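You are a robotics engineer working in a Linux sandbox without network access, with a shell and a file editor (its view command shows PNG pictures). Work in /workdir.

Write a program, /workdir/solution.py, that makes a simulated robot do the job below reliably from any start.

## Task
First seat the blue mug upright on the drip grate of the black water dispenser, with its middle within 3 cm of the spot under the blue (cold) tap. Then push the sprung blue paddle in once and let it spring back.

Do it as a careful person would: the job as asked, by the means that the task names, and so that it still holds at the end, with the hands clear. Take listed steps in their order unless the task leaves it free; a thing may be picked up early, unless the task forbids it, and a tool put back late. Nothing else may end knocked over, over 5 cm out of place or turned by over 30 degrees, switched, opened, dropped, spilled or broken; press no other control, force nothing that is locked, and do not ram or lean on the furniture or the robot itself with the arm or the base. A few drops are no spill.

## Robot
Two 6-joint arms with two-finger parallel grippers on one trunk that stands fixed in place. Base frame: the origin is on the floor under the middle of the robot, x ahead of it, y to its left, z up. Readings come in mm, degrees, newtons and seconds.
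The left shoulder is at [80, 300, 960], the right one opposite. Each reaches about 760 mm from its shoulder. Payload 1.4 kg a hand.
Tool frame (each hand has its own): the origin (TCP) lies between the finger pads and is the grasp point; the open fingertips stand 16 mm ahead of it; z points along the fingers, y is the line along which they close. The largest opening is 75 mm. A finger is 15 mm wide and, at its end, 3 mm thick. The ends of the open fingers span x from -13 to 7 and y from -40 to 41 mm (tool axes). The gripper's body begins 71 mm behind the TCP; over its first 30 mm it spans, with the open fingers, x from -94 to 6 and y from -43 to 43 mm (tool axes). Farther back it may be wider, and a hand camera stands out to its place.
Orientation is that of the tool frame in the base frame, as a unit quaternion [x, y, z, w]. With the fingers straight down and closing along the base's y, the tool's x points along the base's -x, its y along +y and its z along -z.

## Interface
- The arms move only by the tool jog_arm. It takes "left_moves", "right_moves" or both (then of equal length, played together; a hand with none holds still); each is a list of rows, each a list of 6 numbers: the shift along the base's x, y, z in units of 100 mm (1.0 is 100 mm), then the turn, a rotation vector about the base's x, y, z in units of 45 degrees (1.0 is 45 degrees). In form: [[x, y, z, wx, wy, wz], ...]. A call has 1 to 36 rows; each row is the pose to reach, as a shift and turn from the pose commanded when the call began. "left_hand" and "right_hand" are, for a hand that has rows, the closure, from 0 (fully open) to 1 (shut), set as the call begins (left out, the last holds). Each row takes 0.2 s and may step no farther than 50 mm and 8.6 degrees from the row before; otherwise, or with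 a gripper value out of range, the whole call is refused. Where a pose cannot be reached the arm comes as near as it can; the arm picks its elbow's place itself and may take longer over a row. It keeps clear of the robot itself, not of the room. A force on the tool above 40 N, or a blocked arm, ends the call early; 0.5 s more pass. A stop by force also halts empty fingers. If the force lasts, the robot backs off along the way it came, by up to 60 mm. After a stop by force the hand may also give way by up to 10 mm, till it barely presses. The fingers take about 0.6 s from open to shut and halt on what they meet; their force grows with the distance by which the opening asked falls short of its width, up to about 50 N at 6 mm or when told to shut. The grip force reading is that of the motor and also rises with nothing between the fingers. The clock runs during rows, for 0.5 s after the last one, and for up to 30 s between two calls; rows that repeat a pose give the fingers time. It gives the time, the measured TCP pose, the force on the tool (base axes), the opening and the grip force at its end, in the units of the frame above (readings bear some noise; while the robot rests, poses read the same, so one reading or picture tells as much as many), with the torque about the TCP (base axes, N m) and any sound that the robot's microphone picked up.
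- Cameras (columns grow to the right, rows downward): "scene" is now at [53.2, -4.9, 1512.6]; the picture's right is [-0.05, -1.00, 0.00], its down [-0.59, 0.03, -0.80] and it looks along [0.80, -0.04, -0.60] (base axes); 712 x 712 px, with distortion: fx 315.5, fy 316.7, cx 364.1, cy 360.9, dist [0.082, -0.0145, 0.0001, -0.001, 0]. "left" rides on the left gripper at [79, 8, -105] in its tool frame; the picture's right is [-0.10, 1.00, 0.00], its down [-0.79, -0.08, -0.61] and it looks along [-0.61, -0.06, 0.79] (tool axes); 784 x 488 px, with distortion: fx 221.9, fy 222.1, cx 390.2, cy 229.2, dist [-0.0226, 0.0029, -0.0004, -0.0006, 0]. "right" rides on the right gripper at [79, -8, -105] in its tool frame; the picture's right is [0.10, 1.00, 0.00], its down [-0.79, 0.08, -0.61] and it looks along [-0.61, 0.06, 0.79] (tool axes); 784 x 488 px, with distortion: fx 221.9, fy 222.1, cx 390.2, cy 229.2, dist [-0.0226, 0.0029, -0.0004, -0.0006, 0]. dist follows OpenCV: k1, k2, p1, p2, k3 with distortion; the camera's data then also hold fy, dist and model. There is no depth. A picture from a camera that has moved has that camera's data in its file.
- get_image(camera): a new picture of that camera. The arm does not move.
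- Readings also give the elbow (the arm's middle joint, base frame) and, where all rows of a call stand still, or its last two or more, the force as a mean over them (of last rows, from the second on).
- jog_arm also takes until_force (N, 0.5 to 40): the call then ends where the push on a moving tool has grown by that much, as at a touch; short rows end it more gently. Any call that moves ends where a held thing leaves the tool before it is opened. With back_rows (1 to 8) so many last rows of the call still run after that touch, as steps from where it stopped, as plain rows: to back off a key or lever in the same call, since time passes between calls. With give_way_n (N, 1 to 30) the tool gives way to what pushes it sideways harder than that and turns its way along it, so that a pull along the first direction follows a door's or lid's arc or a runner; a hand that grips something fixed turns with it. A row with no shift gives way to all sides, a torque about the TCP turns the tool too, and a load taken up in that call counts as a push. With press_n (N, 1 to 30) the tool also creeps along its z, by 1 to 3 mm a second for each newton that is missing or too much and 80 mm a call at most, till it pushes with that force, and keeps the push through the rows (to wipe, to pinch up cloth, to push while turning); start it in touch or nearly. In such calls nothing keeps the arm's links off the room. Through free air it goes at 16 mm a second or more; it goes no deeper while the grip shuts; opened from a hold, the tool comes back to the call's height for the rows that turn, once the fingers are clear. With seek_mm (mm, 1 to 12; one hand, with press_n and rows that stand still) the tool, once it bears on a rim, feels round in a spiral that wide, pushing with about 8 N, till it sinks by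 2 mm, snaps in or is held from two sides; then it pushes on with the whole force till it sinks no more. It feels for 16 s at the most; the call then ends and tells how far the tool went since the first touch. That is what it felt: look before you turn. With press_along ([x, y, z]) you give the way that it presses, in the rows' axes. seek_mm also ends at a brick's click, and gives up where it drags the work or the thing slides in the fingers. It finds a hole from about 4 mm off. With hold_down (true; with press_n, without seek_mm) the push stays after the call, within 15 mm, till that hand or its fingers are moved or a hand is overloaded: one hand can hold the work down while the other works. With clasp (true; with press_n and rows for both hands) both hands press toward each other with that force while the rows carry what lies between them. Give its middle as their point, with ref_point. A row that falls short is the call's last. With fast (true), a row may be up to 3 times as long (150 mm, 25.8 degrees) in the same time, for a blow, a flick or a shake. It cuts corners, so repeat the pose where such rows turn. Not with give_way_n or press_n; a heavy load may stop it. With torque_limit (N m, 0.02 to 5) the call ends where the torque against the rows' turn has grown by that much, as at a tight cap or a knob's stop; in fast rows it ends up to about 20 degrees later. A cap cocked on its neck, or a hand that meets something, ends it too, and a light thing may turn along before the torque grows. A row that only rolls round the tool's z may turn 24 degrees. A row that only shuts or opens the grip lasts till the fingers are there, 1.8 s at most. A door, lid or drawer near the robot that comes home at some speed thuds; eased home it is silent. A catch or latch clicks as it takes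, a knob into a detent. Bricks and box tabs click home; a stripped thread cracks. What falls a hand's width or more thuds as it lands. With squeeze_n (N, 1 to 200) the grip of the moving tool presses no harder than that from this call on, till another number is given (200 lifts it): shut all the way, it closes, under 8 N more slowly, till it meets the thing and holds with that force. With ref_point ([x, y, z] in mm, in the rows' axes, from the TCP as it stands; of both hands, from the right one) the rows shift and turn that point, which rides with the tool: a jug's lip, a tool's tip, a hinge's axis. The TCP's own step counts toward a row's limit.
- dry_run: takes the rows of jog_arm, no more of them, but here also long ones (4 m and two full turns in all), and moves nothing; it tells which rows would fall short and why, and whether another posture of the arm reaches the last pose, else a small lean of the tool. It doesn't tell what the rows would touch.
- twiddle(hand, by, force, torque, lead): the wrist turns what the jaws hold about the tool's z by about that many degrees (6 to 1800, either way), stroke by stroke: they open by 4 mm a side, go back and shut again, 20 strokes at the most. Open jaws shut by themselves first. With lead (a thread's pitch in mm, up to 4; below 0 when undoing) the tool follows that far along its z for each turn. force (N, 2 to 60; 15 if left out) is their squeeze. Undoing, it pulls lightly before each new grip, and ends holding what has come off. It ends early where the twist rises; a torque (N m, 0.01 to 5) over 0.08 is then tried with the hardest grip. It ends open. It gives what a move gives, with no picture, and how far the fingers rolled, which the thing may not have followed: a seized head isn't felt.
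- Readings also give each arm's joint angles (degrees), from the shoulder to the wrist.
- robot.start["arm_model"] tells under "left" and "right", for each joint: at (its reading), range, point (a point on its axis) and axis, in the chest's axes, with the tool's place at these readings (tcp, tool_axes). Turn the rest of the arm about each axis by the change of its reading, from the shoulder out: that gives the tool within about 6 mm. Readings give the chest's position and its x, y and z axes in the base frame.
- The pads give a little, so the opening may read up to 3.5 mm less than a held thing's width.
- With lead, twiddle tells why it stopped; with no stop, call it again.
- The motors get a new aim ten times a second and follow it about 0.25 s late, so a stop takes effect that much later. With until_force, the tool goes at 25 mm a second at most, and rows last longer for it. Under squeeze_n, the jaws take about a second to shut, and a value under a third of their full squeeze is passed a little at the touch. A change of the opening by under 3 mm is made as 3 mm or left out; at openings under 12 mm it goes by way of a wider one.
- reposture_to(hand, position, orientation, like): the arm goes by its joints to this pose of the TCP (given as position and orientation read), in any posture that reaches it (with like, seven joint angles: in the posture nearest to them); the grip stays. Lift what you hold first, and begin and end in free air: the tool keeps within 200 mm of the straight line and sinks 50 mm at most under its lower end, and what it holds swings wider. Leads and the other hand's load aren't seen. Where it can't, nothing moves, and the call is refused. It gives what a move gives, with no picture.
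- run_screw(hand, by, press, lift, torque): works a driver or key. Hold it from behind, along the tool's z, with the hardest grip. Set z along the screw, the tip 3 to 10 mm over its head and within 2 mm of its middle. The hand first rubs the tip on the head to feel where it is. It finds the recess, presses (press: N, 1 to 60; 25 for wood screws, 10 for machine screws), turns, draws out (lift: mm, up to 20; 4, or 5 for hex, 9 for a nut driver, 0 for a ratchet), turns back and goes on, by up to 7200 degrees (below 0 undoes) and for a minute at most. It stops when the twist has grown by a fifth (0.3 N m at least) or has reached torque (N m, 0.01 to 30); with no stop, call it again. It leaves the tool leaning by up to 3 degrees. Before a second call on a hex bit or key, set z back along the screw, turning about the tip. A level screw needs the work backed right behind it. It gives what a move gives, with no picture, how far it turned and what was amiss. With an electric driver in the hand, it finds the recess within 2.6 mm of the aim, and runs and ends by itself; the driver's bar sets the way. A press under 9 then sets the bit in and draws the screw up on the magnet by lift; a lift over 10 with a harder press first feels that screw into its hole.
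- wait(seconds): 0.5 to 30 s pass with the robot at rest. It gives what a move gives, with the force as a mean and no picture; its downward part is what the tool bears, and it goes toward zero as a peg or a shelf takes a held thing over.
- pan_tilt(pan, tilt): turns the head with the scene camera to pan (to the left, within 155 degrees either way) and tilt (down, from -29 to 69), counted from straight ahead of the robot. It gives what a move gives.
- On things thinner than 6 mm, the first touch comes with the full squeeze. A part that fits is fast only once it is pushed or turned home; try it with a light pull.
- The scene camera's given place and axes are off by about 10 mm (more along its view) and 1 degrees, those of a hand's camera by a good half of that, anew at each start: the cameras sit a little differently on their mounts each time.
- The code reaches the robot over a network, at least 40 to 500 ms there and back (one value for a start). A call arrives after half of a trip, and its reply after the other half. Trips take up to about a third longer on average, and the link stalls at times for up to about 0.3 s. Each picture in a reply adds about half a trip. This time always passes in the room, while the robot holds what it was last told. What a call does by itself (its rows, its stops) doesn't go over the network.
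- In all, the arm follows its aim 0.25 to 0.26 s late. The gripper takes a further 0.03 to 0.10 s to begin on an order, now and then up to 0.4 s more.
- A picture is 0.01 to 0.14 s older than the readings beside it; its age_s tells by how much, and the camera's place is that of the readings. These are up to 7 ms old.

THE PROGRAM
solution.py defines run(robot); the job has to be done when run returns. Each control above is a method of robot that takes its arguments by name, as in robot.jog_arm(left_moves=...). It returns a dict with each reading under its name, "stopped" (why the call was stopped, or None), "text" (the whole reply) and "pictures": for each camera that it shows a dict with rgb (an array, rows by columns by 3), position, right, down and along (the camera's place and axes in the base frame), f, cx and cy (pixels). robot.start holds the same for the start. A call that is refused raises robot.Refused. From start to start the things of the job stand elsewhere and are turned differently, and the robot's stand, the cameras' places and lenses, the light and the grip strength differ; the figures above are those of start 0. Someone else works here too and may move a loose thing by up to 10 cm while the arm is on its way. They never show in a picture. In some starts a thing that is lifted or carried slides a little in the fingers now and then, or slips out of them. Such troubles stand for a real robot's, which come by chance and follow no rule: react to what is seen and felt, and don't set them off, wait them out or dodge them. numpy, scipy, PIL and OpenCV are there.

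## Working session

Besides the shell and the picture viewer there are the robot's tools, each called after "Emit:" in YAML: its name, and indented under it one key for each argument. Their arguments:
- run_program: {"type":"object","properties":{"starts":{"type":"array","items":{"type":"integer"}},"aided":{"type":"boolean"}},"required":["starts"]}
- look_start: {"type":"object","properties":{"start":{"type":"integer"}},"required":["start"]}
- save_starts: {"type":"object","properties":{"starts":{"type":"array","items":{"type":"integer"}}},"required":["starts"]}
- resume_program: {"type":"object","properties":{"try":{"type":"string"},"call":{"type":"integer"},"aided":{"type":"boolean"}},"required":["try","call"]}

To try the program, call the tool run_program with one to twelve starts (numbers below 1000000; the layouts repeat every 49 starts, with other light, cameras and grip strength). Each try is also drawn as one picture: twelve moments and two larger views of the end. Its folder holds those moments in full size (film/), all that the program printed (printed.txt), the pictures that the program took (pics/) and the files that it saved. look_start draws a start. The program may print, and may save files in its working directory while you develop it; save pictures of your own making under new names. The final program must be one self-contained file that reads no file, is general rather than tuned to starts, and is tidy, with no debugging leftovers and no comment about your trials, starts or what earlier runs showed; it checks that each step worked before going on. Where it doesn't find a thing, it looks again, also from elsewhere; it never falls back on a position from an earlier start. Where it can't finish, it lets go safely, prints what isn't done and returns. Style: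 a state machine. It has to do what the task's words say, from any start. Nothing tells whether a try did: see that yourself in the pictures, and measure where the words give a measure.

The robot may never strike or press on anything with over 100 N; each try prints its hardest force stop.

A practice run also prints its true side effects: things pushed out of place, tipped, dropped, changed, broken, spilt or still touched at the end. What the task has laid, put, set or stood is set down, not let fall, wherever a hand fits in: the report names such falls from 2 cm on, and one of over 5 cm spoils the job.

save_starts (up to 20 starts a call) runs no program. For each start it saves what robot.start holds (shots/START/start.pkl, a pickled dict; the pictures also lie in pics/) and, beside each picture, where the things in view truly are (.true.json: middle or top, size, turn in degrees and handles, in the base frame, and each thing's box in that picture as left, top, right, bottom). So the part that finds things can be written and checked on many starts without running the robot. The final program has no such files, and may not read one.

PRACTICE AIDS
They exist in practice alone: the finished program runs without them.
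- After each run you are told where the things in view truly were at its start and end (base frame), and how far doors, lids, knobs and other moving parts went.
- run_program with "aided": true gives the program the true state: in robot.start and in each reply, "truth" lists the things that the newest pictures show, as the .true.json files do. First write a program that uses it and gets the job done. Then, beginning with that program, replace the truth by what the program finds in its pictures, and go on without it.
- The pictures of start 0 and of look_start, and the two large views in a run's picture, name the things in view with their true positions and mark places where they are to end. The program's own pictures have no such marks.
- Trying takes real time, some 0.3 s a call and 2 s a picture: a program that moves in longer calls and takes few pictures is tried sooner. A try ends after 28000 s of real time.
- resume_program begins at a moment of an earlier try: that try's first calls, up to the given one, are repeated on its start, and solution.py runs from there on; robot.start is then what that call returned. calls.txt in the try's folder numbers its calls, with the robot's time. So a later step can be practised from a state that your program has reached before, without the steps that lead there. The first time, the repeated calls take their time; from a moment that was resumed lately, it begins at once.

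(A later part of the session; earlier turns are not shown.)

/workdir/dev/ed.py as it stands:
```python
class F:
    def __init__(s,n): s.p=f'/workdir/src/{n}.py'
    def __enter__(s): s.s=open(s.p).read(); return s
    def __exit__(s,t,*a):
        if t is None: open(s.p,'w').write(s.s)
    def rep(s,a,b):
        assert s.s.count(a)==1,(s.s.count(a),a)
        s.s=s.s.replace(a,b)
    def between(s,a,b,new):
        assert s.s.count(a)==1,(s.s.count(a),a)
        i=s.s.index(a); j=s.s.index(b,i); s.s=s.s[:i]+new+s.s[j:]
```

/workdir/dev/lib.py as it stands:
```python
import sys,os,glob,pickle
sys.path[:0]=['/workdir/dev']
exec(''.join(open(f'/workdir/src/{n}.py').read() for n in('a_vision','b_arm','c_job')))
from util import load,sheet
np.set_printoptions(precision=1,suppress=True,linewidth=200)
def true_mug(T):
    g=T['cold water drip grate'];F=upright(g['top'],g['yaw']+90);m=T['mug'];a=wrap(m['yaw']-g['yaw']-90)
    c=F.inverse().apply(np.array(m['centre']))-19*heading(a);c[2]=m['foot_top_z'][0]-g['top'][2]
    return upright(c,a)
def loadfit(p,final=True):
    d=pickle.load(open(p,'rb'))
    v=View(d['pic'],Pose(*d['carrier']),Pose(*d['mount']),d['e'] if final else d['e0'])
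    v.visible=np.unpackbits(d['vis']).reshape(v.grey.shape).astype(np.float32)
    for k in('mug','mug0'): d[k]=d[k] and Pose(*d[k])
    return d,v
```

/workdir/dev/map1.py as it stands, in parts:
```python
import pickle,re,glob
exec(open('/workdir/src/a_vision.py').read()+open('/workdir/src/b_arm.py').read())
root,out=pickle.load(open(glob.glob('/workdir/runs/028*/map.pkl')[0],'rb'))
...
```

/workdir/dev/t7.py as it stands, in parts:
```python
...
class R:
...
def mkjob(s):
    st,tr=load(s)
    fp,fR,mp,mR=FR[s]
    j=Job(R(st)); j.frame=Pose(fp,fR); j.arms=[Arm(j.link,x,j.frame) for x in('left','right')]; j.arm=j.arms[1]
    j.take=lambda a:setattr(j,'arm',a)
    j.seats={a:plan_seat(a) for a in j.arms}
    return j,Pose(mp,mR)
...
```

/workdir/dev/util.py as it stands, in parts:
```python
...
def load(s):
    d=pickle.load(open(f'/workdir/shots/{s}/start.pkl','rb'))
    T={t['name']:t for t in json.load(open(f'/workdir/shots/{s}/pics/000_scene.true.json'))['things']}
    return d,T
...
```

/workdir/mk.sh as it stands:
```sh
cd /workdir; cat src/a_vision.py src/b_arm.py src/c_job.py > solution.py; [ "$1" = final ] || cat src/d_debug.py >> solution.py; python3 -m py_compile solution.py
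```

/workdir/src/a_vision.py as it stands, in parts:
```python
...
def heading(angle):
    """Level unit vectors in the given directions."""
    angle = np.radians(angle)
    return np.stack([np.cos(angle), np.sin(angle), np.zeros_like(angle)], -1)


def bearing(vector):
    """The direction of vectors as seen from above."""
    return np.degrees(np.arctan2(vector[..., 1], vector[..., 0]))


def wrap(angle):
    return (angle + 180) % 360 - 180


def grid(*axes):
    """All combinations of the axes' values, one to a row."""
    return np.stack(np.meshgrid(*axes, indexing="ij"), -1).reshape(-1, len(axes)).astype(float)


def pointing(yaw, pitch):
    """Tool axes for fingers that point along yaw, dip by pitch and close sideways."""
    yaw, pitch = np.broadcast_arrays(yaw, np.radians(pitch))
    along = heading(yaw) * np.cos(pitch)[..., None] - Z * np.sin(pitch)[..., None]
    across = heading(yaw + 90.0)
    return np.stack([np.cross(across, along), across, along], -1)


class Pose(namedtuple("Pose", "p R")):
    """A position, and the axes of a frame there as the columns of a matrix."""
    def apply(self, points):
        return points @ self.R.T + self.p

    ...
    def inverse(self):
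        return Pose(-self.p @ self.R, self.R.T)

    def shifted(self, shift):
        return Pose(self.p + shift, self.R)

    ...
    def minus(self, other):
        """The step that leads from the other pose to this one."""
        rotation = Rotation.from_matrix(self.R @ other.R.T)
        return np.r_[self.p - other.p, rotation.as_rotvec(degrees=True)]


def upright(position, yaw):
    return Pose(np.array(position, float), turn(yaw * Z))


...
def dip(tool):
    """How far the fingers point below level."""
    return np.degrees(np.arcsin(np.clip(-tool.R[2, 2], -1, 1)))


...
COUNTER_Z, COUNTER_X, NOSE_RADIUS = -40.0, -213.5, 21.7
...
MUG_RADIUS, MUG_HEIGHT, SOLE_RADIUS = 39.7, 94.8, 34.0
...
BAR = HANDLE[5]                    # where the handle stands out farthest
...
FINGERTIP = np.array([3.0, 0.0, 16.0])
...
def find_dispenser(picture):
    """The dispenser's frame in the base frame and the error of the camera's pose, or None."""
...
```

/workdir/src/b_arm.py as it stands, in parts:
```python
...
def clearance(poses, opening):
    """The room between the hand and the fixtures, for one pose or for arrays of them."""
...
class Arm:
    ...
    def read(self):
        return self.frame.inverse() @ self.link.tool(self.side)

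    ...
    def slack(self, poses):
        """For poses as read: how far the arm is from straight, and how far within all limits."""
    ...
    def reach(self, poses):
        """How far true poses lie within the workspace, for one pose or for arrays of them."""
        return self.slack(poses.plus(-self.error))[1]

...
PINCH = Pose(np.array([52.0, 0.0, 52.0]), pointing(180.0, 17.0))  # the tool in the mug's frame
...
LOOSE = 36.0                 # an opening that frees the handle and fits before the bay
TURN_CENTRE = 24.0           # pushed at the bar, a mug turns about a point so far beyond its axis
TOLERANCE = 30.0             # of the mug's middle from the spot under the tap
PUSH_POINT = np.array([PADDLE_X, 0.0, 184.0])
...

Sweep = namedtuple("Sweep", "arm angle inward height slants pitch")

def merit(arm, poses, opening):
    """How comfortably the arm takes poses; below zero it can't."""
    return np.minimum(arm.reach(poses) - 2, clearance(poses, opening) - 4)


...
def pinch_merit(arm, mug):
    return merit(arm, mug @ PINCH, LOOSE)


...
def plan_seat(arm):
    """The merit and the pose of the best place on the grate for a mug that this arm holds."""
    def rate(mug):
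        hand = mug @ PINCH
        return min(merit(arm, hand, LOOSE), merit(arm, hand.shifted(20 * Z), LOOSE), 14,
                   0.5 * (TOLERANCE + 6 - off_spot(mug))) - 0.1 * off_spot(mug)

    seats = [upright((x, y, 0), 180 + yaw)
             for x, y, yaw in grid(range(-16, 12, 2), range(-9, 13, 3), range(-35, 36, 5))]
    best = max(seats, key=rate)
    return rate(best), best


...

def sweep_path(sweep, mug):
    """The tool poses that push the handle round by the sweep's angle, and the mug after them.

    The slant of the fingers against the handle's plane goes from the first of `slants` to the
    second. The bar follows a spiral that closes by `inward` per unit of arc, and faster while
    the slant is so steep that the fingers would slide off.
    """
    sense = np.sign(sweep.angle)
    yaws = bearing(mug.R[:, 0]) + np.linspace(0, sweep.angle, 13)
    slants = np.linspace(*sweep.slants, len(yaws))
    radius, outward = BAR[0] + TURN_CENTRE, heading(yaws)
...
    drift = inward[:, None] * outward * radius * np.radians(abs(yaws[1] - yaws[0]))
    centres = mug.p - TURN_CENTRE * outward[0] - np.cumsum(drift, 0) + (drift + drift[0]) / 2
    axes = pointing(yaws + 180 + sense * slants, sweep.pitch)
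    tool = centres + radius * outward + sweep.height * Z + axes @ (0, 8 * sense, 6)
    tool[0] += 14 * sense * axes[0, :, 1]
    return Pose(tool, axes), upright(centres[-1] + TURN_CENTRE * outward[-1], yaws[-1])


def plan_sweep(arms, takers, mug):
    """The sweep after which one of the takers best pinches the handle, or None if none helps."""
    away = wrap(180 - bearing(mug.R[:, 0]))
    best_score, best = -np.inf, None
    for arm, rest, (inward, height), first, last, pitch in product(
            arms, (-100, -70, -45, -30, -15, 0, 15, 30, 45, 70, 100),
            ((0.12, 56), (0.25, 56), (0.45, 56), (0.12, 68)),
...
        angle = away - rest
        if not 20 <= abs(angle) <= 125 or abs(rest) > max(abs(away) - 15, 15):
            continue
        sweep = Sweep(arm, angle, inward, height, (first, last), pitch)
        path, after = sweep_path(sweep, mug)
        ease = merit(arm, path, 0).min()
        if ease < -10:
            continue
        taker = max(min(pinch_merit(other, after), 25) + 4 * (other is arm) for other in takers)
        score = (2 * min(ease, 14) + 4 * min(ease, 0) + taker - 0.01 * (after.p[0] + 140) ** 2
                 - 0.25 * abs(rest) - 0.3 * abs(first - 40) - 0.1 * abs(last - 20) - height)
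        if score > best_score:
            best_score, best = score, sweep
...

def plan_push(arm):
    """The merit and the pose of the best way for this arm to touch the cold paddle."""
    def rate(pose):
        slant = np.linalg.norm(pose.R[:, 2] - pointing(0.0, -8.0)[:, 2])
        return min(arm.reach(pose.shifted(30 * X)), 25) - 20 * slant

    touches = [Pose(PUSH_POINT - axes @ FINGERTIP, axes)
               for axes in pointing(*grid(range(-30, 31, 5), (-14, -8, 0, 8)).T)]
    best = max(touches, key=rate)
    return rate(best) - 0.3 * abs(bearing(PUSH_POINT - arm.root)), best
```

```bash
cd /workdir/dev && cat > st1.py <<'EOF'
from lib import *
FR=pickle.load(open('/workdir/dev/frames.pkl','rb'))
S=sorted(int(x) for x in os.listdir('/workdir/shots'))
rows={}
for s in S:
    st,T=load(s)
    if 'mug' not in T or 'cold water drip grate' not in T: print(s,'missing');continue
    g=T['cold water drip grate'];F=upright(g['top'],g['yaw']+90);m=true_mug(T)
    if s not in FR: FR[s]=(F.p,F.R,np.r_[m.p[:2],COUNTER_Z],m.R)
    b=F.inverse()
    rows.setdefault(s%49,[]).append(f"{s}:({b.p[0]:.0f},{b.p[1]:.0f},{bearing(b.R[:,0]):.0f})")
pickle.dump(FR,open('/workdir/dev/frames.pkl','wb'))
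for k in rows: print(' '.join(rows[k]),end=' | ' if k%2==0 else '\n')
EOF
python3 st1.py
```

```text
0:(-766,-23,2) 49:(-766,-23,2) 98:(-766,-23,2) | 1:(-766,-37,-1) 50:(-766,-37,-1) 99:(-766,-37,-1)
2:(-804,-213,4) 51:(-804,-213,4) 100:(-804,-213,4) | 3:(-731,-1,-1) 52:(-731,-1,-1) 101:(-731,-1,-1)
4:(-677,147,-2) 53:(-677,147,-2) 102:(-677,147,-2) | 5:(-665,57,-5) 54:(-665,57,-5) 103:(-665,57,-5)
6:(-782,-15,-2) 55:(-782,-15,-2) 104:(-782,-15,-2) | 7:(-709,164,-6) 56:(-709,164,-6) 105:(-709,164,-6)
8:(-605,-115,-2) 57:(-605,-115,-2) | 9:(-783,-23,-4) 58:(-783,-23,-4)
10:(-722,115,-6) 59:(-722,115,-6) | 11:(-698,-165,-2) 60:(-698,-165,-2)
12:(-705,-245,3) 61:(-705,-245,3) | 13:(-685,-39,5) 62:(-682,361,-40)
14:(-685,-4,1) 63:(-685,-4,1) | 15:(-718,-45,-4) 64:(-718,-45,-4)
16:(-641,22,0) 65:(-641,22,0) | 17:(-664,68,-6) 66:(-664,68,-6)
18:(-697,59,1) 67:(-697,59,1) | 19:(-665,249,-42) 68:(-766,-50,3) 117:(-664,449,-42) 166:(-664,449,-42) 215:(-664,449,-42)
20:(-792,-141,0) 69:(-792,-141,0) | 21:(-733,92,-4) 70:(-683,43,-4)
22:(-716,-53,0) 71:(-716,-53,0) | 23:(-622,100,-2) 72:(-672,150,-2)
24:(-671,164,-1) 73:(-671,164,-1) | 25:(-835,-159,-5) 74:(-835,-159,-5)
26:(-736,-4,3) 75:(-736,-4,3) | 27:(-718,-56,5) 76:(-718,-56,5)
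28:(-734,39,1) 77:(-734,39,1) | 29:(-724,138,-3) 78:(-724,138,-3)
30:(-730,88,-3) 79:(-730,88,-3) | 31:(-687,-3,5) 80:(-788,-152,5)
32:(-769,-46,3) 81:(-769,-46,3) | 33:(-720,17,-7) 82:(-720,17,-7)
34:(-703,66,4) 83:(-755,-84,4) | 35:(-725,0,6) 84:(-725,0,6)
36:(-730,-64,3) 85:(-730,-64,3) | 37:(-719,37,6) 86:(-719,37,6)
38:(-729,-8,6) 87:(-729,-8,6) | 39:(-675,-31,6) 88:(-776,-131,6)
40:(-659,21,0) 89:(-659,21,0) | 41:(-775,145,-7) 90:(-775,145,-7)
42:(-735,-77,3) 91:(-735,-77,3) | 43:(-754,-73,6) 92:(-754,-73,6)
44:(-725,27,0) 93:(-725,27,0) | 45:(-735,20,2) 94:(-685,-29,2)
46:(-721,16,5) 95:(-721,16,5) | 47:(-646,-1,-2) 96:(-646,-1,-2)
48:(-727,-76,5) 97:(-727,-76,5) | 
```

```bash
cd /workdir && grep -l "left the tool" runs/*/log.txt runs/*/printed.txt 2>/dev/null; for d in runs/*; do n=$(grep -c "STATE recover" $d/log.txt 2>/dev/null); [ "${n:-0}" -gt 0 ] && echo $d $n; done; ls runs | wc -l; cd dev; python3 t7.py 62 68 70 72 80 83 88 94 117 | cut -c1-170
```

```text
runs/032_start68/log.txt
runs/032_start68/printed.txt
runs/011_start0 5
runs/013_start0 2
runs/017_start24 1
runs/017_start7 1
runs/019_start24 1
runs/020_start24 2
runs/023_start150 14
runs/023_start175 1
runs/029_start150 2
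runs/030_start172 1
runs/031_start227 1
runs/031_start237 1
runs/031_start244 1
runs/032_start68 2
86
62 [-172.  -95.] a-90 seats [2, -51] sw r -105 (0.45, 56, (104, 20), 14) e24 | grasp l m38 [-135.    7.] a-15 1.5s
68 [-181. -186.] a-90 seats [3, 0] sw r -105 (0.45, 56, (35, 20), 30) e18 | grasp l m38 [-150. -114.] a-15 1.6s
70 [-177.  -60.] a-90 seats [11, 12] sw r -90 (0.45, 56, (35, 20), 30) e17 | grasp r m38 [-158.    7.] a0 1.8s
72 [-101.   93.] a-90 seats [1, 12] sw r -90 (0.12, 56, (50, 20), 30) e12 | grasp r m38 [-114.  130.] a0 1.6s
80 [-134. -152.] a-90 seats [3, -45] sw r -90 (0.12, 56, (35, 20), 30) e14 | grasp l m38 [-146. -117.] a0 1.6s
83 [-126.   52.] a-90 seats [7, -1] sw l -90 (0.12, 56, (78, 20), 22) e13 | grasp l m38 [-133.  103.] a0 1.6s
88 [-184. -172.] a-90 seats [3, -22] sw r -90 (0.45, 56, (35, 20), 30) e20 | grasp l m38 [-165. -106.] a0 1.6s
94 [-158.    3.] a-90 seats [12, 12] sw r -90 (0.45, 56, (35, 5), 30) e14 | grasp r m38 [-139.   70.] a0 1.8s
117 [-180. -187.] a-90 seats [-8, -54] GIVEUP 2.5s
```

```bash
cd /workdir/dev && cp -r ../src ../src_v32 && cat > /tmp/e1.py <<'EOF'
from ed import F
import re
p='/workdir/src/b_arm.py'; s=open(p).read()
a=s.index('def sweep_path'); b=s.index('def plan_push')
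s=s[:a]+'''def sweep_path(sweep, mug):
    """The tool poses that push the mug round by the sweep's angle, and the mug after them.

    The fingers touch the handle's bar or, by the angle `ahead` before the handle, the wall. Their
    slant against the radius goes from the first of `slants` to the second. The point touched
    follows a spiral that closes by `inward` per unit of arc, and faster while the slant is so
    steep that the fingers would slide off.
    """
    sense = np.sign(sweep.angle)
    yaws = bearing(mug.R[:, 0]) + sense * sweep.ahead + np.linspace(0, sweep.angle, 13)
    slants, outward = np.linspace(*sweep.slants, len(yaws)), heading(yaws)
    lever = MUG_RADIUS if sweep.ahead else BAR[0]
    beyond = DRAG_RADIUS ** 2 / lever
    radius = lever + beyond
    inward = np.maximum(sweep.inward, 0.25 * np.tan(np.radians(np.minimum(slants, 90) - 12)))
    drift = inward[:, None] * outward * radius * np.radians(abs(yaws[1] - yaws[0]))
    centres = mug.p - beyond * outward[0] - np.cumsum(drift, 0) + (drift + drift[0]) / 2
    axes = pointing(yaws + 180 + sense * slants, sweep.pitch)
    tool = centres + radius * outward + sweep.height * Z + axes @ (0, 8 * sense, 6)
    tool[0] += 14 * sense * axes[0, :, 1]
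    after = upright(centres[-1] + beyond * outward[-1], bearing(mug.R[:, 0]) + sweep.angle)
    return Pose(tool, axes), after


def bar_sweeps(arms, away):
    """Sweeps at the bar of a handle that points so far away from the front, with their costs."""
    for arm, rest, (inward, height), first, last, pitch in product(
            arms, (-100, -70, -45, -30, -15, 0, 15, 30, 45, 70, 100),
            ((0.12, 56), (0.25, 56), (0.45, 56), (0.12, 68)),
            (35, 50, 65, 78, 90, 104), (5, 20, 35), (14, 22, 30)):
        if 20 <= abs(away - rest) <= 125 and abs(rest) <= max(abs(away) - 15, 15):
            yield (Sweep(arm, away - rest, 0, inward, height, (first, last), pitch),
                   0.25 * abs(rest) + 0.3 * abs(first - 40) + 0.1 * abs(last - 20) + height)


def wall_sweeps(arms, away):
    """Sweeps that rub a mug round by its wall until the bar is in reach, with their costs."""
    for arm, ahead, height, pitch in product(arms, (48, 65, 85, 105), (40, 56), (14, 22, 30)):
        yield (Sweep(arm, 35 * np.sign(away), ahead, 0.8, height, (73, 50), pitch),
               0.3 * ahead + height)


def plan_sweep(arms, takers, mug):
    """The sweep after which one of the takers best pinches the handle, or None if none helps."""
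    best_score, best = -np.inf, None
    for kind, least_ease in ((bar_sweeps, -10), (wall_sweeps, 0)):
        for sweep, cost in kind(arms, wrap(180 - bearing(mug.R[:, 0]))):
            path, after = sweep_path(sweep, mug)
            ease = merit(sweep.arm, path, 0).min()
            if ease >= least_ease:
                taker = max(min(pinch_merit(a, after), 25) + 4 * (a is sweep.arm) for a in takers)
                score = (2 * min(ease, 14) + 4 * min(ease, 0) + taker - cost
                         - 0.01 * (after.p[0] + 140) ** 2)
                if score > best_score:
                    best_score, best = score, sweep
        if best:
            break
    return best


'''+s[b:]
open(p,'w').write(s)
with F('b_arm') as f:
    f.rep("TURN_CENTRE = 24.0           # pushed at the bar, a mug turns about a point so far beyond its axis","DRAG_RADIUS = 41.3           # of the friction under the mug; it sets the point that it turns about")
    f.rep('"arm angle inward height slants pitch"','"arm angle ahead inward height slants pitch"')
    f.rep("range(-35, 36, 5))]","range(-55, 36, 5))]")
EOF
PYTHONPATH=. python3 /tmp/e1.py; python3 t7.py 19 62 117 166| cut -c1-270
cat > t15.py <<'EOF'
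from t7 import *
for s in (19,62,117,25,2,80):
    j,m=mkjob(s)
    for a in j.arms:
        r,t=plan_push(a); r2,p=plan_seat(a)
        print(s,a.side,a.root,'push',round(r),round(bearing(t.R[:,2])),round(dip(t)),a.reach(t.shifted(30*X)).round(),a.reach(t.shifted(18*X)).round(),'seat',round(r2),p.p,round(wrap(bearing(p.R[:,0])-180)),a.reach(p@PINCH).round(),clearance(p@PINCH,LOOSE).round())
EOF
python3 t15.py
```

```text
19 [-179. -188.] a-88 seats [11, -34] sw r -107 (0, 0.45, 56, (90, 20), 14) e19 | grasp l m31 [-148. -103.] a-15 1.8s
62 [-172.  -95.] a-90 seats [2, -51] sw r -105 (0, 0.45, 56, (104, 20), 14) e24 | grasp l m38 [-135.    7.] a-15 1.8s
117 [-180. -187.] a-90 seats [-8, -54] sw r -35 (48, 0.8, 40, (73, 50), 14) e10 | sw r -85 (0, 0.12, 56, (90, 20), 14) e2 | grasp r m34 [-124.  -93.] a-30 HANDOVER 3.8s
166 [-180. -187.] a-90 seats [-7, -53] sw r -35 (48, 0.8, 40, (73, 50), 14) e11 | sw r -85 (0, 0.12, 56, (90, 20), 14) e3 | grasp r m35 [-124.  -93.] a-30 HANDOVER 3.9s
19 left [-414.   443.1  -14.9] push 10 0 -8 26.0 24.0 seat 11 [8. 3. 0.] 5 28.0 17.0
19 right [-812.7   -5.3  -14.9] push -21 0 -14 -19.0 -8.0 seat -34 [-16.  -3.   0.] 0 -22.0 27.0
62 left [-442.9  551.8  -10. ] push 1 -20 -14 29.0 33.0 seat 2 [-8. -6.  0.] -20 17.0 9.0
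62 right [-828.6   92.2  -10. ] push -42 -5 -14 -37.0 -26.0 seat -51 [-16.  12.   0.] -5 -39.0 27.0
117 left [-419.1  631.7    1.1] push -34 -30 -14 -6.0 -1.0 seat -8 [-16.  12.   0.] -30 5.0 5.0
117 right [-820.6  185.8    1.1] push -50 -10 -14 -42.0 -31.0 seat -54 [-16.  12.   0.] -10 -42.0 27.0
25 left [-760.8  133.1  -12.4] push 12 -5 -14 18.0 29.0 seat 0 [-10.   6.   0.] -10 12.0 22.0
25 right [-799.4 -465.6  -12.4] push -149 25 -14 -130.0 -121.0 seat -138 [-16.  -9.   0.] 30 -126.0 11.0
2 left [-762.4  105.3    1.6] push 20 0 -14 24.0 36.0 seat 3 [-6.  0.  0.] -10 15.0 18.0
2 right [-715.3 -492.9    1.6] push -95 30 -14 -73.0 -64.0 seat -80 [-16.  -9.   0.] 35 -68.0 4.0
80 left [-754.2  151.8    1. ] push 19 -5 -14 25.0 36.0 seat 3 [-6.  0.  0.] -10 15.0 18.0
80 right [-701.9 -445.9    1. ] push -57 30 -14 -37.0 -27.0 seat -45 [-16.  -9.   0.] 35 -33.0 4.0
```

```bash
cd /workdir/dev && cat > t16.py <<'EOF'
from t7 import *
j,m=mkjob(117);a=j.arms[0]
for pitch in (-8,-14,-20):
  for yaw in (-30,-35,-40,-45,-50):
    R=pointing(float(yaw),float(pitch));t=Pose(PUSH_POINT-R@FINGERTIP,R)
    balls = np.array([(5,27, -58), (-92, 27, -60),(-80, 46, -73), (0, 46, -73), (82, 26, -100)])
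    print(pitch,yaw,[int(a.reach(t.shifted(d*X))) for d in (-75,0,18,30)],[int(a.slack(t.shifted(d*X))[0]) for d in (18,)],t.shifted(16*X).apply(balls).round().astype(int).tolist())
EOF
python3 t16.py
```

```text
-8 -30 [14, -4, -10, -14] [-6] [[-93, 60, 172], [-106, 68, 267], [-106, 90, 254], [-97, 84, 175], [-120, 74, 90]]
-8 -35 [25, 5, 0, -4] [1] [[-87, 64, 172], [-100, 73, 267], [-98, 95, 254], [-89, 88, 175], [-113, 81, 90]]
-8 -40 [35, 14, 7, 3] [9] [[-82, 68, 172], [-93, 78, 267], [-90, 99, 254], [-81, 92, 175], [-106, 87, 90]]
-8 -45 [44, 21, 14, 9] [14] [[-76, 71, 172], [-86, 82, 267], [-81, 103, 254], [-73, 95, 175], [-98, 92, 90]]
-8 -50 [52, 26, 18, 13] [18] [[-69, 73, 172], [-79, 85, 267], [-72, 106, 254], [-65, 97, 175], [-90, 96, 90]]
-14 -30 [23, 4, -1, -5] [1] [[-91, 59, 164], [-113, 72, 258], [-112, 93, 243], [-95, 83, 165], [-111, 69, 79]]
-14 -35 [35, 14, 8, 4] [10] [[-86, 63, 164], [-107, 78, 258], [-104, 99, 243], [-88, 88, 165], [-105, 75, 79]]
-14 -40 [45, 23, 17, 12] [18] [[-80, 67, 164], [-100, 83, 258], [-95, 104, 243], [-80, 91, 165], [-98, 80, 79]]
-14 -45 [54, 31, 24, 19] [24] [[-74, 70, 164], [-92, 87, 258], [-86, 108, 243], [-72, 94, 165], [-91, 84, 79]]
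-14 -50 [62, 35, 28, 22] [28] [[-68, 72, 164], [-84, 91, 258], [-76, 111, 243], [-64, 96, 165], [-83, 88, 79]]
-20 -30 [27, 8, 3, 0] [6] [[-89, 58, 157], [-119, 75, 247], [-117, 96, 232], [-93, 82, 156], [-101, 64, 70]]
-20 -35 [40, 19, 13, 9] [15] [[-84, 62, 157], [-113, 82, 247], [-108, 102, 232], [-86, 86, 156], [-95, 68, 70]]
-20 -40 [51, 29, 22, 17] [23] [[-78, 65, 157], [-105, 87, 247], [-99, 107, 232], [-78, 90, 156], [-89, 73, 70]]
-20 -45 [60, 36, 29, 24] [29] [[-73, 68, 157], [-97, 93, 247], [-90, 112, 232], [-70, 92, 156], [-83, 76, 70]]
-20 -50 [68, 41, 33, 28] [33] [[-67, 70, 157], [-89, 97, 247], [-80, 115, 232], [-62, 94, 156], [-76, 80, 70]]
```

```bash
cd /workdir/dev && cat > /tmp/e1.py <<'EOF'
from ed import F
with F('b_arm') as f:
    f.rep("range(-55, 36, 5))]","range(-35, 36, 5))]")
    f.rep("grid(range(-30, 31, 5), (-14, -8, 0, 8))","grid(range(-40, 41, 5), (-14, -8, 0, 8))")
EOF
PYTHONPATH=. python3 /tmp/e1.py; python3 t15.py | grep left; cd ..; sh mk.sh
```

```text
19 left [-414.   443.1  -14.9] push 10 0 -8 26.0 24.0 seat 11 [8. 3. 0.] 5 28.0 17.0
62 left [-442.9  551.8  -10. ] push 1 -20 -14 29.0 33.0 seat 2 [-8. -6.  0.] -20 17.0 9.0
117 left [-419.1  631.7    1.1] push -19 -40 -14 13.0 17.0 seat -8 [-16.  12.   0.] -30 5.0 5.0
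25 left [-760.8  133.1  -12.4] push 12 -5 -14 18.0 29.0 seat 0 [-10.   6.   0.] -10 12.0 22.0
2 left [-762.4  105.3    1.6] push 20 0 -14 24.0 36.0 seat 3 [-6.  0.  0.] -10 15.0 18.0
80 left [-754.2  151.8    1. ] push 19 -5 -14 25.0 36.0 seat 3 [-6.  0.  0.] -10 15.0 18.0
```

Emit:
run_program:
  starts: [117]
  aided: true

```text
start 117: the program ran to its end; ended at 11 s after 4 calls; force stops 0; side effects: none; picture: runs/036_start117/film.png
truly, at the start (base frame, mm): mug middle [798.0, -162.0, 966.0], turned -48.0 degrees; cold water drip grate top [794.0, 111.0, 959.0], turned -48.0 degrees; cold water paddle middle [754.0, 75.0, 1182.0], turned to -0.0 degrees (shut 0.0, open 9.0); creamer cup middle [418.0, 580.0, 990.0], turned 42.0 degrees; creamer cup middle [442.0, 553.0, 994.0], turned 160.0 degrees; creamer cup middle [415.0, 606.0, 1013.0], turned -27.0 degrees; tea sachet middle [204.0, 688.0, 960.0], turned -48.0 degrees; tea sachet middle [207.0, 692.0, 960.0], turned -48.0 degrees; tea sachet middle [211.0, 694.0, 960.0], turned -48.0 degrees; tea sachet middle [213.0, 698.0, 960.0], turned -48.0 degrees; tea sachet middle [229.0, 711.0, 1031.0], turned -48.0 degrees; creamer cup middle [432.0, 614.0, 980.0], turned -134.0 degrees; tea sachet middle [232.0, 714.0, 1031.0], turned -48.0 degrees; tea sachet middle [236.0, 716.0, 1031.0], turned -48.0 degrees; creamer cup middle [456.0, 585.0, 980.0], turned -54.0 degrees; creamer cup middle [404.0, 652.0, 991.0], turned -90.0 degrees
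truly, at the end (base frame, mm): mug middle [798.0, -162.0, 966.0], turned -48.0 degrees; cold water drip grate top [794.0, 111.0, 959.0], turned -48.0 degrees; cold water paddle middle [754.0, 75.0, 1182.0], turned to -0.0 degrees (shut 0.0, open 9.0); cup lid middle [558.0, 348.0, 1072.0], turned 16.0 degrees; cup lid middle [558.0, 348.0, 1063.0], turned -131.0 degrees; cup lid middle [558.0, 348.0, 1054.0], turned -127.0 degrees; cup lid middle [558.0, 348.0, 1045.0], turned 99.0 degrees; cup lid middle [558.0, 348.0, 1036.0], turned -148.0 degrees; cup lid middle [558.0, 348.0, 1028.0], turned 141.0 degrees; cup lid middle [558.0, 348.0, 1019.0], turned -88.0 degrees; cup lid middle [558.0, 348.0, 1010.0], turned 169.0 degrees; cup lid middle [558.0, 348.0, 1001.0], turned -92.0 degrees; cup lid middle [558.0, 348.0, 992.0], turned -117.0 degrees; cup lid middle [558.0, 348.0, 983.0], turned -17.0 degrees; cup lid middle [558.0, 348.0, 974.0], turned -118.0 degrees; cup lid middle [558.0, 348.0, 965.0], turned -151.0 degrees
truly, parts that move: cold water paddle turns from 0 (shut) to 9 (open) degrees: -0 at the start, -0 to -0 on the way, -0 at the end
Not done: seating the mug and pushing the paddle (the mug's handle is out of reach).
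```

```bash
cd /workdir/dev && tail -2 ../runs/036_start117/log.txt; cat > t16.py <<'EOF'
from t7 import *
for s in (117,166,215):
    j,m=mkjob(s);st,tr=load(s);f=find_dispenser(st['pictures']['scene'])[0];print(f.minus(j.frame))
j,m=mkjob(117);a=j.arms[1]
for ang in (-90,-83):
  m=upright(m.p,ang)
  for sw,c in wall_sweeps([a],-90):
    if sw.pitch>22: continue
    p,after=sweep_path(sw,m)
    print(ang,sw[2:],a.reach(p)[::3].round(),clearance(p,0)[::3].round(),after.p.round(),bearing(p.R[::6,:,2]).round())
EOF
python3 t16.py
```

```text
[10.0] STATE decide right  | true [-179.7 -186.6] z-40 a-90 tilt0 pad-0.0
[10.0] END [-179.1 -188.9  -40. ] a-86 lean0.0 | true [-179.7 -186.6] z-40 a-90 tilt0 pad-0.0 cpu 4
[ 2.8  4.4  3.1  0.   0.  -0.2]
[ 7.3 -2.2  3.8  0.   0.  -0.3]
[ 7.3  0.1 -6.   0.   0.  -0.3]
-90 (48, 0.8, 40, (73, 50), 14) [12. 22. 28. 30. 28.] [29. 29. 29. 29. 29.] [-154. -147.  -40.] [-31. -37. -43.]
-90 (48, 0.8, 40, (73, 50), 22) [-10.  -0.   6.   7.   6.] [27. 27. 27. 27. 27.] [-154. -147.  -40.] [-31. -37. -43.]
-90 (48, 0.8, 56, (73, 50), 14) [ 9. 19. 24. 26. 24.] [45. 45. 45. 45. 45.] [-154. -147.  -40.] [-31. -37. -43.]
-90 (48, 0.8, 56, (73, 50), 22) [-14.  -4.   1.   3.   1.] [43. 43. 43. 43. 43.] [-154. -147.  -40.] [-31. -37. -43.]
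-90 (65, 0.8, 40, (73, 50), 14) [24. 20. 15.  7. -5.] [30. 29. 29. 28. 11.] [-144. -156.  -40.] [-48. -54. -60.]
-90 (65, 0.8, 40, (73, 50), 22) [  2.  -2.  -6. -14. -25.] [28. 27. 27. 27. 14.] [-144. -156.  -40.] [-48. -54. -60.]
-90 (65, 0.8, 56, (73, 50), 14) [21. 16. 12.  4. -8.] [46. 45. 42. 28. 11.] [-144. -156.  -40.] [-48. -54. -60.]
-90 (65, 0.8, 56, (73, 50), 22) [ -2.  -6. -10. -18. -30.] [44. 43. 43. 35. 19.] [-144. -156.  -40.] [-48. -54. -60.]
-90 (85, 0.8, 40, (73, 50), 14) [  9. -12. -27. -45. -66.] [ 34.  17.  -1. -20. -33.] [-135. -170.  -40.] [-68. -74. -80.]
-90 (85, 0.8, 40, (73, 50), 22) [-12. -33. -47. -66. -87.] [ 32.  19.   1. -15. -15.] [-135. -170.  -40.] [-68. -74. -80.]
-90 (85, 0.8, 56, (73, 50), 14) [  5. -16. -31. -49. -69.] [ 46.  17.  -1. -17. -17.] [-135. -170.  -40.] [-68. -74. -80.]
-90 (85, 0.8, 56, (73, 50), 22) [-16. -37. -52. -70. -91.] [47. 23.  8.  1.  1.] [-135. -170.  -40.] [-68. -74. -80.]
-90 (105, 0.8, 40, (73, 50), 14) [ -39.  -75. -103. -134. -170.] [  5. -29. -33. -33. -33.] [-132. -186.  -40.] [ -88.  -94. -100.]
-90 (105, 0.8, 40, (73, 50), 22) [ -60.  -96. -122. -151. -183.] [  5. -15. -15. -15. -15.] [-132. -186.  -40.] [ -88.  -94. -100.]
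-90 (105, 0.8, 56, (73, 50), 14) [ -43.  -79. -106. -138. -174.] [  5. -17. -17. -17. -17.] [-132. -186.  -40.] [ -88.  -94. -100.]
-90 (105, 0.8, 56, (73, 50), 22) [ -65. -101. -127. -156. -187.] [12.  1.  1.  1.  1.] [-132. -186.  -40.] [ -88.  -94. -100.]
-83 (48, 0.8, 40, (73, 50), 14) [ 2. 17. 26. 32. 34.] [29. 29. 29. 29. 29.] [-159. -144.  -40.] [-24. -30. -36.]
-83 (48, 0.8, 40, (73, 50), 22) [-20.  -5.   4.  10.  12.] [27. 27. 27. 27. 27.] [-159. -144.  -40.] [-24. -30. -36.]
-83 (48, 0.8, 56, (73, 50), 14) [-1. 14. 23. 28. 30.] [45. 45. 45. 45. 45.] [-159. -144.  -40.] [-24. -30. -36.]
-83 (48, 0.8, 56, (73, 50), 22) [-24.  -9.  -0.   5.   7.] [43. 43. 43. 43. 43.] [-159. -144.  -40.] [-24. -30. -36.]
-83 (65, 0.8, 40, (73, 50), 14) [22. 23. 24. 19. 11.] [29. 29. 29. 29. 28.] [-148. -152.  -40.] [-41. -47. -53.]
-83 (65, 0.8, 40, (73, 50), 22) [ -0.   2.   2.  -2. -10.] [27. 27. 27. 27. 27.] [-148. -152.  -40.] [-41. -47. -53.]
-83 (65, 0.8, 56, (73, 50), 14) [18. 20. 20. 16.  8.] [45. 45. 45. 43. 28.] [-148. -152.  -40.] [-41. -47. -53.]
-83 (65, 0.8, 56, (73, 50), 22) [ -5.  -3.  -2.  -6. -14.] [43. 43. 43. 43. 35.] [-148. -152.  -40.] [-41. -47. -53.]
-83 (85, 0.8, 40, (73, 50), 14) [ 18.   2.  -9. -24. -42.] [ 32.  29.  15.  -3. -22.] [-138. -165.  -40.] [-61. -67. -73.]
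-83 (85, 0.8, 40, (73, 50), 22) [ -3. -19. -30. -44. -62.] [ 31.  27.  18.  -0. -15.] [-138. -165.  -40.] [-61. -67. -73.]
-83 (85, 0.8, 56, (73, 50), 14) [ 14.  -2. -13. -27. -45.] [ 47.  31.  15.  -3. -17.] [-138. -165.  -40.] [-61. -67. -73.]
-83 (85, 0.8, 56, (73, 50), 22) [ -8. -23. -34. -49. -66.] [46. 37. 22.  7.  1.] [-138. -165.  -40.] [-61. -67. -73.]
-83 (105, 0.8, 40, (73, 50), 14) [ -18.  -49.  -70.  -96. -125.] [ 20. -13. -33. -33. -33.] [-133. -180.  -40.] [-81. -87. -93.]
-83 (105, 0.8, 40, (73, 50), 22) [ -39.  -69.  -91. -116. -144.] [ 21. -11. -15. -15. -15.] [-133. -180.  -40.] [-81. -87. -93.]
-83 (105, 0.8, 56, (73, 50), 14) [ -22.  -52.  -74.  -99. -128.] [ 20. -12. -17. -17. -17.] [-133. -180.  -40.] [-81. -87. -93.]
-83 (105, 0.8, 56, (73, 50), 22) [ -43.  -74.  -96. -121. -148.] [25.  2.  1.  1.  1.] [-133. -180.  -40.] [-81. -87. -93.]
```

```bash
cd /workdir/dev && cat > /tmp/e1.py <<'EOF'
from ed import F
with F('b_arm') as f:
    f.rep("product(arms, (48, 65, 85, 105), (40, 56), (14, 22, 30))","product(arms, range(48, 100, 6), (40, 56), (9, 14, 22, 30))")
    f.rep("(73, 50), pitch),\n               0.3 * ahead + height)","(73, 45), pitch),\n               0.3 * ahead + height - pitch)")
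    f.rep("for kind, least_ease in ((bar_sweeps, -10), (wall_sweeps, 0)):","for kind in (bar_sweeps, wall_sweeps):")
    f.rep("if ease >= least_ease:","if ease > -10:")
EOF
PYTHONPATH=. python3 /tmp/e1.py; python3 t7.py 117; cd ..; sh mk.sh
```

```text
117 [-180. -187.] a-90 seats [-8, -54] sw r -35 (48, 0.8, 40, (73, 45), 9) e21 | sw r -85 (0, 0.12, 56, (90, 20), 14) e2 | grasp r m34 [-124.  -93.] a-30 HANDOVER 4.0s
```

Emit:
run_program:
  starts: [117]
  aided: true

```text
start 117: the program ran to its end; ended at 72 s after 26 calls; force stops 0; side effects: none; picture: runs/037_start117/film.png
truly, at the start (base frame, mm): mug middle [798.0, -162.0, 966.0], turned -48.0 degrees; cold water drip grate top [794.0, 111.0, 959.0], turned -48.0 degrees; cold water paddle middle [754.0, 75.0, 1182.0], turned to -0.0 degrees (shut 0.0, open 9.0); creamer cup middle [418.0, 580.0, 990.0], turned 42.0 degrees; creamer cup middle [442.0, 553.0, 994.0], turned 160.0 degrees; creamer cup middle [415.0, 606.0, 1013.0], turned -27.0 degrees; tea sachet middle [204.0, 688.0, 960.0], turned -48.0 degrees; tea sachet middle [207.0, 692.0, 960.0], turned -48.0 degrees; tea sachet middle [211.0, 694.0, 960.0], turned -48.0 degrees; tea sachet middle [213.0, 698.0, 960.0], turned -48.0 degrees; tea sachet middle [229.0, 711.0, 1031.0], turned -48.0 degrees; creamer cup middle [432.0, 614.0, 980.0], turned -134.0 degrees; tea sachet middle [232.0, 714.0, 1031.0], turned -48.0 degrees; tea sachet middle [236.0, 716.0, 1031.0], turned -48.0 degrees; creamer cup middle [456.0, 585.0, 980.0], turned -54.0 degrees; creamer cup middle [404.0, 652.0, 991.0], turned -90.0 degrees
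truly, at the end (base frame, mm): mug middle [793.0, -104.0, 966.0], turned -74.0 degrees; cold water drip grate top [794.0, 111.0, 959.0], turned -48.0 degrees; cold water paddle middle [754.0, 75.0, 1182.0], turned to -0.0 degrees (shut 0.0, open 9.0); cup lid middle [558.0, 348.0, 1072.0], turned 16.0 degrees; cup lid middle [558.0, 348.0, 1063.0], turned -131.0 degrees; cup lid middle [558.0, 348.0, 1054.0], turned -127.0 degrees; cup lid middle [558.0, 348.0, 1045.0], turned 99.0 degrees; cup lid middle [558.0, 348.0, 1036.0], turned -148.0 degrees; cup lid middle [558.0, 348.0, 1028.0], turned 141.0 degrees; cup lid middle [558.0, 348.0, 1019.0], turned -88.0 degrees; cup lid middle [558.0, 348.0, 1010.0], turned 169.0 degrees; cup lid middle [558.0, 348.0, 1001.0], turned -92.0 degrees; cup lid middle [558.0, 348.0, 992.0], turned -117.0 degrees; cup lid middle [558.0, 348.0, 983.0], turned -17.0 degrees; cup lid middle [558.0, 348.0, 974.0], turned -118.0 degrees; cup lid middle [558.0, 348.0, 965.0], turned -151.0 degrees
truly, parts that move: cold water paddle turns from 0 (shut) to 9 (open) degrees: -0 at the start, -0 to -0 on the way, -0 at the end; hot water paddle turns from 0 (shut) to 9 (open) degrees: -0 at the start, -0 to -0 on the way, -0 at the end
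Not done: seating the mug and pushing the paddle (the mug's handle is out of reach).
```

```bash
cd /workdir && grep -v miss runs/037_start117/log.txt | grep -v ' fit ' | cut -c1-170 | tail -n +6
```

```text
[17.8]    mv r 17 [-280.4   91.7  114.5] y-9 p22 reach107 clr153 cmd [4.2 2.  1. ] F [-5.9  0.3 -1.1] w 75.0 
[17.8]  locate right [ 6.8  5.3  4.7  0.7 -0.9 -1.7] True
[17.8] STATE turn_mug right (np.float64(-35.0), 54, 0.8, 40, (73, 45), 9) | true [-179.7 -186.6] z-40 a-90 tilt0 pad-0.0
[22.9]    mv r 14 [-262.1 -207.1    7.5] y-32 p9 reach74 clr54 cmd [-0.8 -0.5 -9.5] F [ 1.1 -1.1  2.1] w 0.0 
[22.9]  see True [-182.7 -188.7  -40. ] a-93 lean0.0 e [-0.4  4.9  6.   0.9 -0.8 -1.5] | true [-179.7 -186.6] z-40 a-90 tilt0 pad-0.0
[26.8]    mv r 7 [-221.8 -236.2    2.2] y-34 p9 reach23 clr34 cmd [ 2.5  2.2 -7.4] F [-14.6   9.9   0.4] w 0.0 
[26.8]  see True [-190.4 -188.6  -40. ] a-90 lean0.0 e [-7.2  2.   7.2  0.7 -0.3 -2. ] | true [-179.7 -186.6] z-40 a-90 tilt0 pad-0.0
[32.4]    mv r 18 [-213.7 -175.6  -10.3] y-40 p10 reach43 clr21 cmd [ 2.4  3.7 12.1] F [ 6.4 -3.7 -0.8] w 0.0 
[34.4]    mv r 5 [-255.7 -133.2   24.9] y-38 p9 reach95 clr65 cmd [0.4 2.9 9.2] F [ 6.9 -4.4 -1.3] w 0.0 
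[36.8]    mv r 3 [-256.  -133.6   23.7] y-38 p9 reach95 clr56 cmd [ 0.7  3.3 10.4] F [-1.2  0.5  0. ] w 75.0 
[36.8]  see True [-169.1 -162.3  -40. ] a-107 lean0.0 e [-5.2  4.3  7.9  0.5 -0.7 -2.1] | true [-159.2 -160.9] z-40 a-105 tilt0 pad-0.0
[36.8] STATE search right  | true [-159.2 -160.9] z-40 a-105 tilt0 pad-0.0
[42.5]    mv r 18 [-733.7  -92.3  118.5] y-71 p39 reach81 clr498 cmd [-0.3  0.8  3.3] F [ 2.4  3.2 -5.6] w 75.0 
[42.5] STATE decide right  | true [-159.2 -160.9] z-40 a-105 tilt0 pad-0.0
[42.5] STATE turn_mug right (np.float64(-35.0), 48, 0.8, 40, (73, 45), 9) | true [-159.2 -160.9] z-40 a-105 tilt0 pad-0.0
[50.7]    mv r 20 [-241.9 -162.     8.3] y-45 p9 reach69 clr44 cmd [ 0.3  2.2 -9.3] F [ 1.2 -1.2  2.5] w 0.0 
[50.7]  see True [-165.2 -162.4  -40. ] a-107 lean0.0 e [-2.6  2.3  6.2  0.5 -1.3 -1.9] | true [-159.2 -160.9] z-40 a-105 tilt0 pad-0.0
[54.5]    mv r 6 [-213.6 -195.8   -2.2] y-47 p9 reach30 clr29 cmd [ 0.2 -3.2 -7. ] F [-8.8  6.2  0.1] w 0.0 
[54.5]  see True [-162.6 -160.6  -40. ] a-101 lean0.0 e [ 3.1  5.9  5.5  0.5 -0.3 -1.2] | true [-159.2 -160.9] z-40 a-105 tilt0 pad-0.0
[60.4]    mv r 19 [-182.  -144.6   -3.7] y-51 p9 reach23 clr21 cmd [2.3 2.8 9.1] F [10.3 -2.9  0. ] w 0.0 
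[62.4]    mv r 5 [-216.   -94.3   22.7] y-49 p9 reach67 clr54 cmd [-0.7  2.5  9.1] F [ 8.1 -3.9  0. ] w 0.0 
[65.3]    mv r 3 [-216.6  -95.4   21.5] y-49 p9 reach67 clr53 cmd [-0.1  3.7 10.3] F [ 1.6  0.  -0.5] w 75.0 
[65.3]  see True [-139.3 -144.6  -40. ] a-118 lean0.0 e [ 0.8  2.6  7.1  0.6 -1.  -0.9] | true [-136.3 -142. ] z-40 a-116 tilt0 pad-0.0
[65.3] STATE search right  | true [-136.3 -142. ] z-40 a-116 tilt0 pad-0.0
[71.2]    mv r 19 [-734.5  -91.2  114.8] y-71 p40 reach80 clr497 cmd [ 0.3 -0.4  5.7] F [ 0.4  0.9 -2.4] w 75.0 
[71.2] STATE decide right  | true [-136.3 -142. ] z-40 a-116 tilt0 pad-0.0
[71.2] END [-135.3 -144.8  -40. ] a-116 lean0.0 | true [-136.3 -142. ] z-40 a-116 tilt0 pad-0.0 cpu 12
```

```bash
cd /workdir/dev && cat > /tmp/e1.py <<'EOF'
from ed import F
with F('b_arm') as f:
    f.rep('''    """Sweeps that rub a mug round by its wall until the bar is in reach, with their costs."""
    for arm, ahead, height, pitch in product(arms, range(48, 100, 6), (40, 56), (9, 14, 22, 30)):
        yield (Sweep(arm, 35 * np.sign(away), ahead, 0.8, height, (73, 45), pitch),
               0.3 * ahead + height - pitch)''','''    """Sweeps at the wall, which shove a far mug aside to bring its bar within reach."""
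    for arm, ahead, pitch in product(arms, range(30, 100, 6), (7, 14, 22, 30)):
        yield Sweep(arm, 30 * np.sign(away), ahead, 1.6, 48, (73, 35), pitch), ahead - pitch''')
    f.rep("(5, 20, 35), (14, 22, 30)):","(5, 20, 35), (7, 14, 22, 30)):")
    f.rep('''            yield (Sweep(arm, away - rest, 0, inward, height, (first, last), pitch),
                   0.25 * abs(rest) + 0.3 * abs(first - 40) + 0.1 * abs(last - 20) + height)''','''            cost = 0.25 * abs(rest) + 0.3 * abs(first - 40) + 0.1 * abs(last - 20) + height
            yield (Sweep(arm, away - rest, 0, inward, height, (first, last), pitch),
                   cost + 2 * max(0, 14 - pitch))''')
EOF
PYTHONPATH=. python3 /tmp/e1.py; python3 t7.py 117 19 62 25| cut -c1-250; cd ..; sh mk.sh
```

```text
117 [-180. -187.] a-90 seats [-8, -54] sw r -30 (42, 1.6, 48, (73, 35), 7) e15 | sw r -90 (0, 0.12, 56, (90, 20), 7) e2 | grasp r m22 [-105.  -72.] a-30 HANDOVER 4.4s
19 [-179. -188.] a-88 seats [11, -34] sw r -107 (0, 0.45, 56, (90, 20), 14) e19 | grasp l m31 [-148. -103.] a-15 1.8s
62 [-172.  -95.] a-90 seats [2, -51] sw r -105 (0, 0.45, 56, (104, 20), 14) e24 | grasp l m38 [-135.    7.] a-15 1.7s
25 [-156. -299.] a-89 seats [0, -138] sw r -106 (0, 0.25, 56, (65, 5), 14) e15 | grasp l m38 [-149. -245.] a-15 1.8s
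```

Emit:
run_program:
  starts: [117]
  aided: true

```text
start 117: the program ran to its end; ended at 34 s after 13 calls; force stops 0; side effects: none; picture: runs/038_start117/film.png
truly, at the start (base frame, mm): mug middle [798.0, -162.0, 966.0], turned -48.0 degrees; cold water drip grate top [794.0, 111.0, 959.0], turned -48.0 degrees; cold water paddle middle [754.0, 75.0, 1182.0], turned to -0.0 degrees (shut 0.0, open 9.0); creamer cup middle [418.0, 580.0, 990.0], turned 42.0 degrees; creamer cup middle [442.0, 553.0, 994.0], turned 160.0 degrees; creamer cup middle [415.0, 606.0, 1013.0], turned -27.0 degrees; tea sachet middle [204.0, 688.0, 960.0], turned -48.0 degrees; tea sachet middle [207.0, 692.0, 960.0], turned -48.0 degrees; tea sachet middle [211.0, 694.0, 960.0], turned -48.0 degrees; tea sachet middle [213.0, 698.0, 960.0], turned -48.0 degrees; tea sachet middle [229.0, 711.0, 1031.0], turned -48.0 degrees; creamer cup middle [432.0, 614.0, 980.0], turned -134.0 degrees; tea sachet middle [232.0, 714.0, 1031.0], turned -48.0 degrees; tea sachet middle [236.0, 716.0, 1031.0], turned -48.0 degrees; creamer cup middle [456.0, 585.0, 980.0], turned -54.0 degrees; creamer cup middle [404.0, 652.0, 991.0], turned -90.0 degrees
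truly, at the end (base frame, mm): mug middle [850.0, -196.0, 966.0], turned -47.0 degrees; cold water drip grate top [794.0, 111.0, 959.0], turned -48.0 degrees; cold water paddle middle [754.0, 75.0, 1182.0], turned to -0.0 degrees (shut 0.0, open 9.0); cup lid middle [558.0, 348.0, 1072.0], turned 16.0 degrees; cup lid middle [558.0, 348.0, 1063.0], turned -131.0 degrees; cup lid middle [558.0, 348.0, 1054.0], turned -127.0 degrees; cup lid middle [558.0, 348.0, 1045.0], turned 99.0 degrees; cup lid middle [558.0, 348.0, 1036.0], turned -148.0 degrees; cup lid middle [558.0, 348.0, 1028.0], turned 141.0 degrees; cup lid middle [558.0, 348.0, 1019.0], turned -88.0 degrees; cup lid middle [558.0, 348.0, 1010.0], turned 169.0 degrees; cup lid middle [558.0, 348.0, 1001.0], turned -92.0 degrees; cup lid middle [558.0, 348.0, 992.0], turned -117.0 degrees; cup lid middle [558.0, 348.0, 983.0], turned -17.0 degrees; cup lid middle [558.0, 348.0, 974.0], turned -118.0 degrees; cup lid middle [558.0, 348.0, 965.0], turned -151.0 degrees
truly, parts that move: cold water paddle turns from 0 (shut) to 9 (open) degrees: -0 at the start, -0 to -0 on the way, -0 at the end; hot water paddle turns from 0 (shut) to 9 (open) degrees: -0 at the start, -0 to -0 on the way, -0 at the end
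Not done: seating the mug and pushing the paddle (the mug's handle is out of reach).
```

```bash
cd /workdir && grep -v miss runs/038_start117/log.txt | grep -v ' fit ' | cut -c1-170 | tail -n +8
```

```text
[18.0] STATE turn_mug right (np.float64(-30.0), 48, 1.6, 48, (73, 35), 7) | true [-179.7 -186.6] z-40 a-90 tilt0 pad-0.0
[22.9]    mv r 13 [-259.8 -216.    14.4] y-26 p7 reach67 clr58 cmd [ -0.9  -0.1 -10. ] F [ 2.7 -2.4  2.7] w 0.0 
[22.9]  see True [-166.3 -248.9  -40. ] a-90 lean0.0 e [ 1.7  5.   4.8  1.  -0.9 -1.2] | true [-164.1 -246.6] z-40 a-89 tilt0 pad-0.0
[22.9] STATE look_again right  | true [-164.1 -246.6] z-40 a-89 tilt0 pad-0.0
[25.8]    mv r 5 [-318.1 -189.3    6.1] y-26 p8 reach99 clr98 cmd [-2.1 -1.   9.2] F [ 4.4 -2.3 -2.9] w 0.0 
[27.5]    mv r 3 [-346.3 -177.1   41.3] y-26 p25 reach90 clr125 cmd [-0.4 -2.1 11.8] F [-1.6  0.3 -3.8] w 75.0 
[27.5]  see True [-163.9 -248.5  -40. ] a-92 lean0.0 e [ 3.9  6.5  3.3  0.6 -1.5 -1.9] | true [-164.1 -246.6] z-40 a-89 tilt0 pad-0.0
[27.5] STATE search right  | true [-164.1 -246.6] z-40 a-89 tilt0 pad-0.0
[32.7]    mv r 16 [-736.3  -92.6  117.8] y-72 p39 reach78 clr500 cmd [-0.3  2.1 -2.7] F [ 0.6 -0.7  0.6] w 75.0 
[32.7] STATE decide right  | true [-164.1 -246.6] z-40 a-89 tilt0 pad-0.0
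[32.7] END [-162.5 -249.3  -40. ] a-80 lean0.0 | true [-164.1 -246.6] z-40 a-89 tilt0 pad-0.0 cpu 7
```

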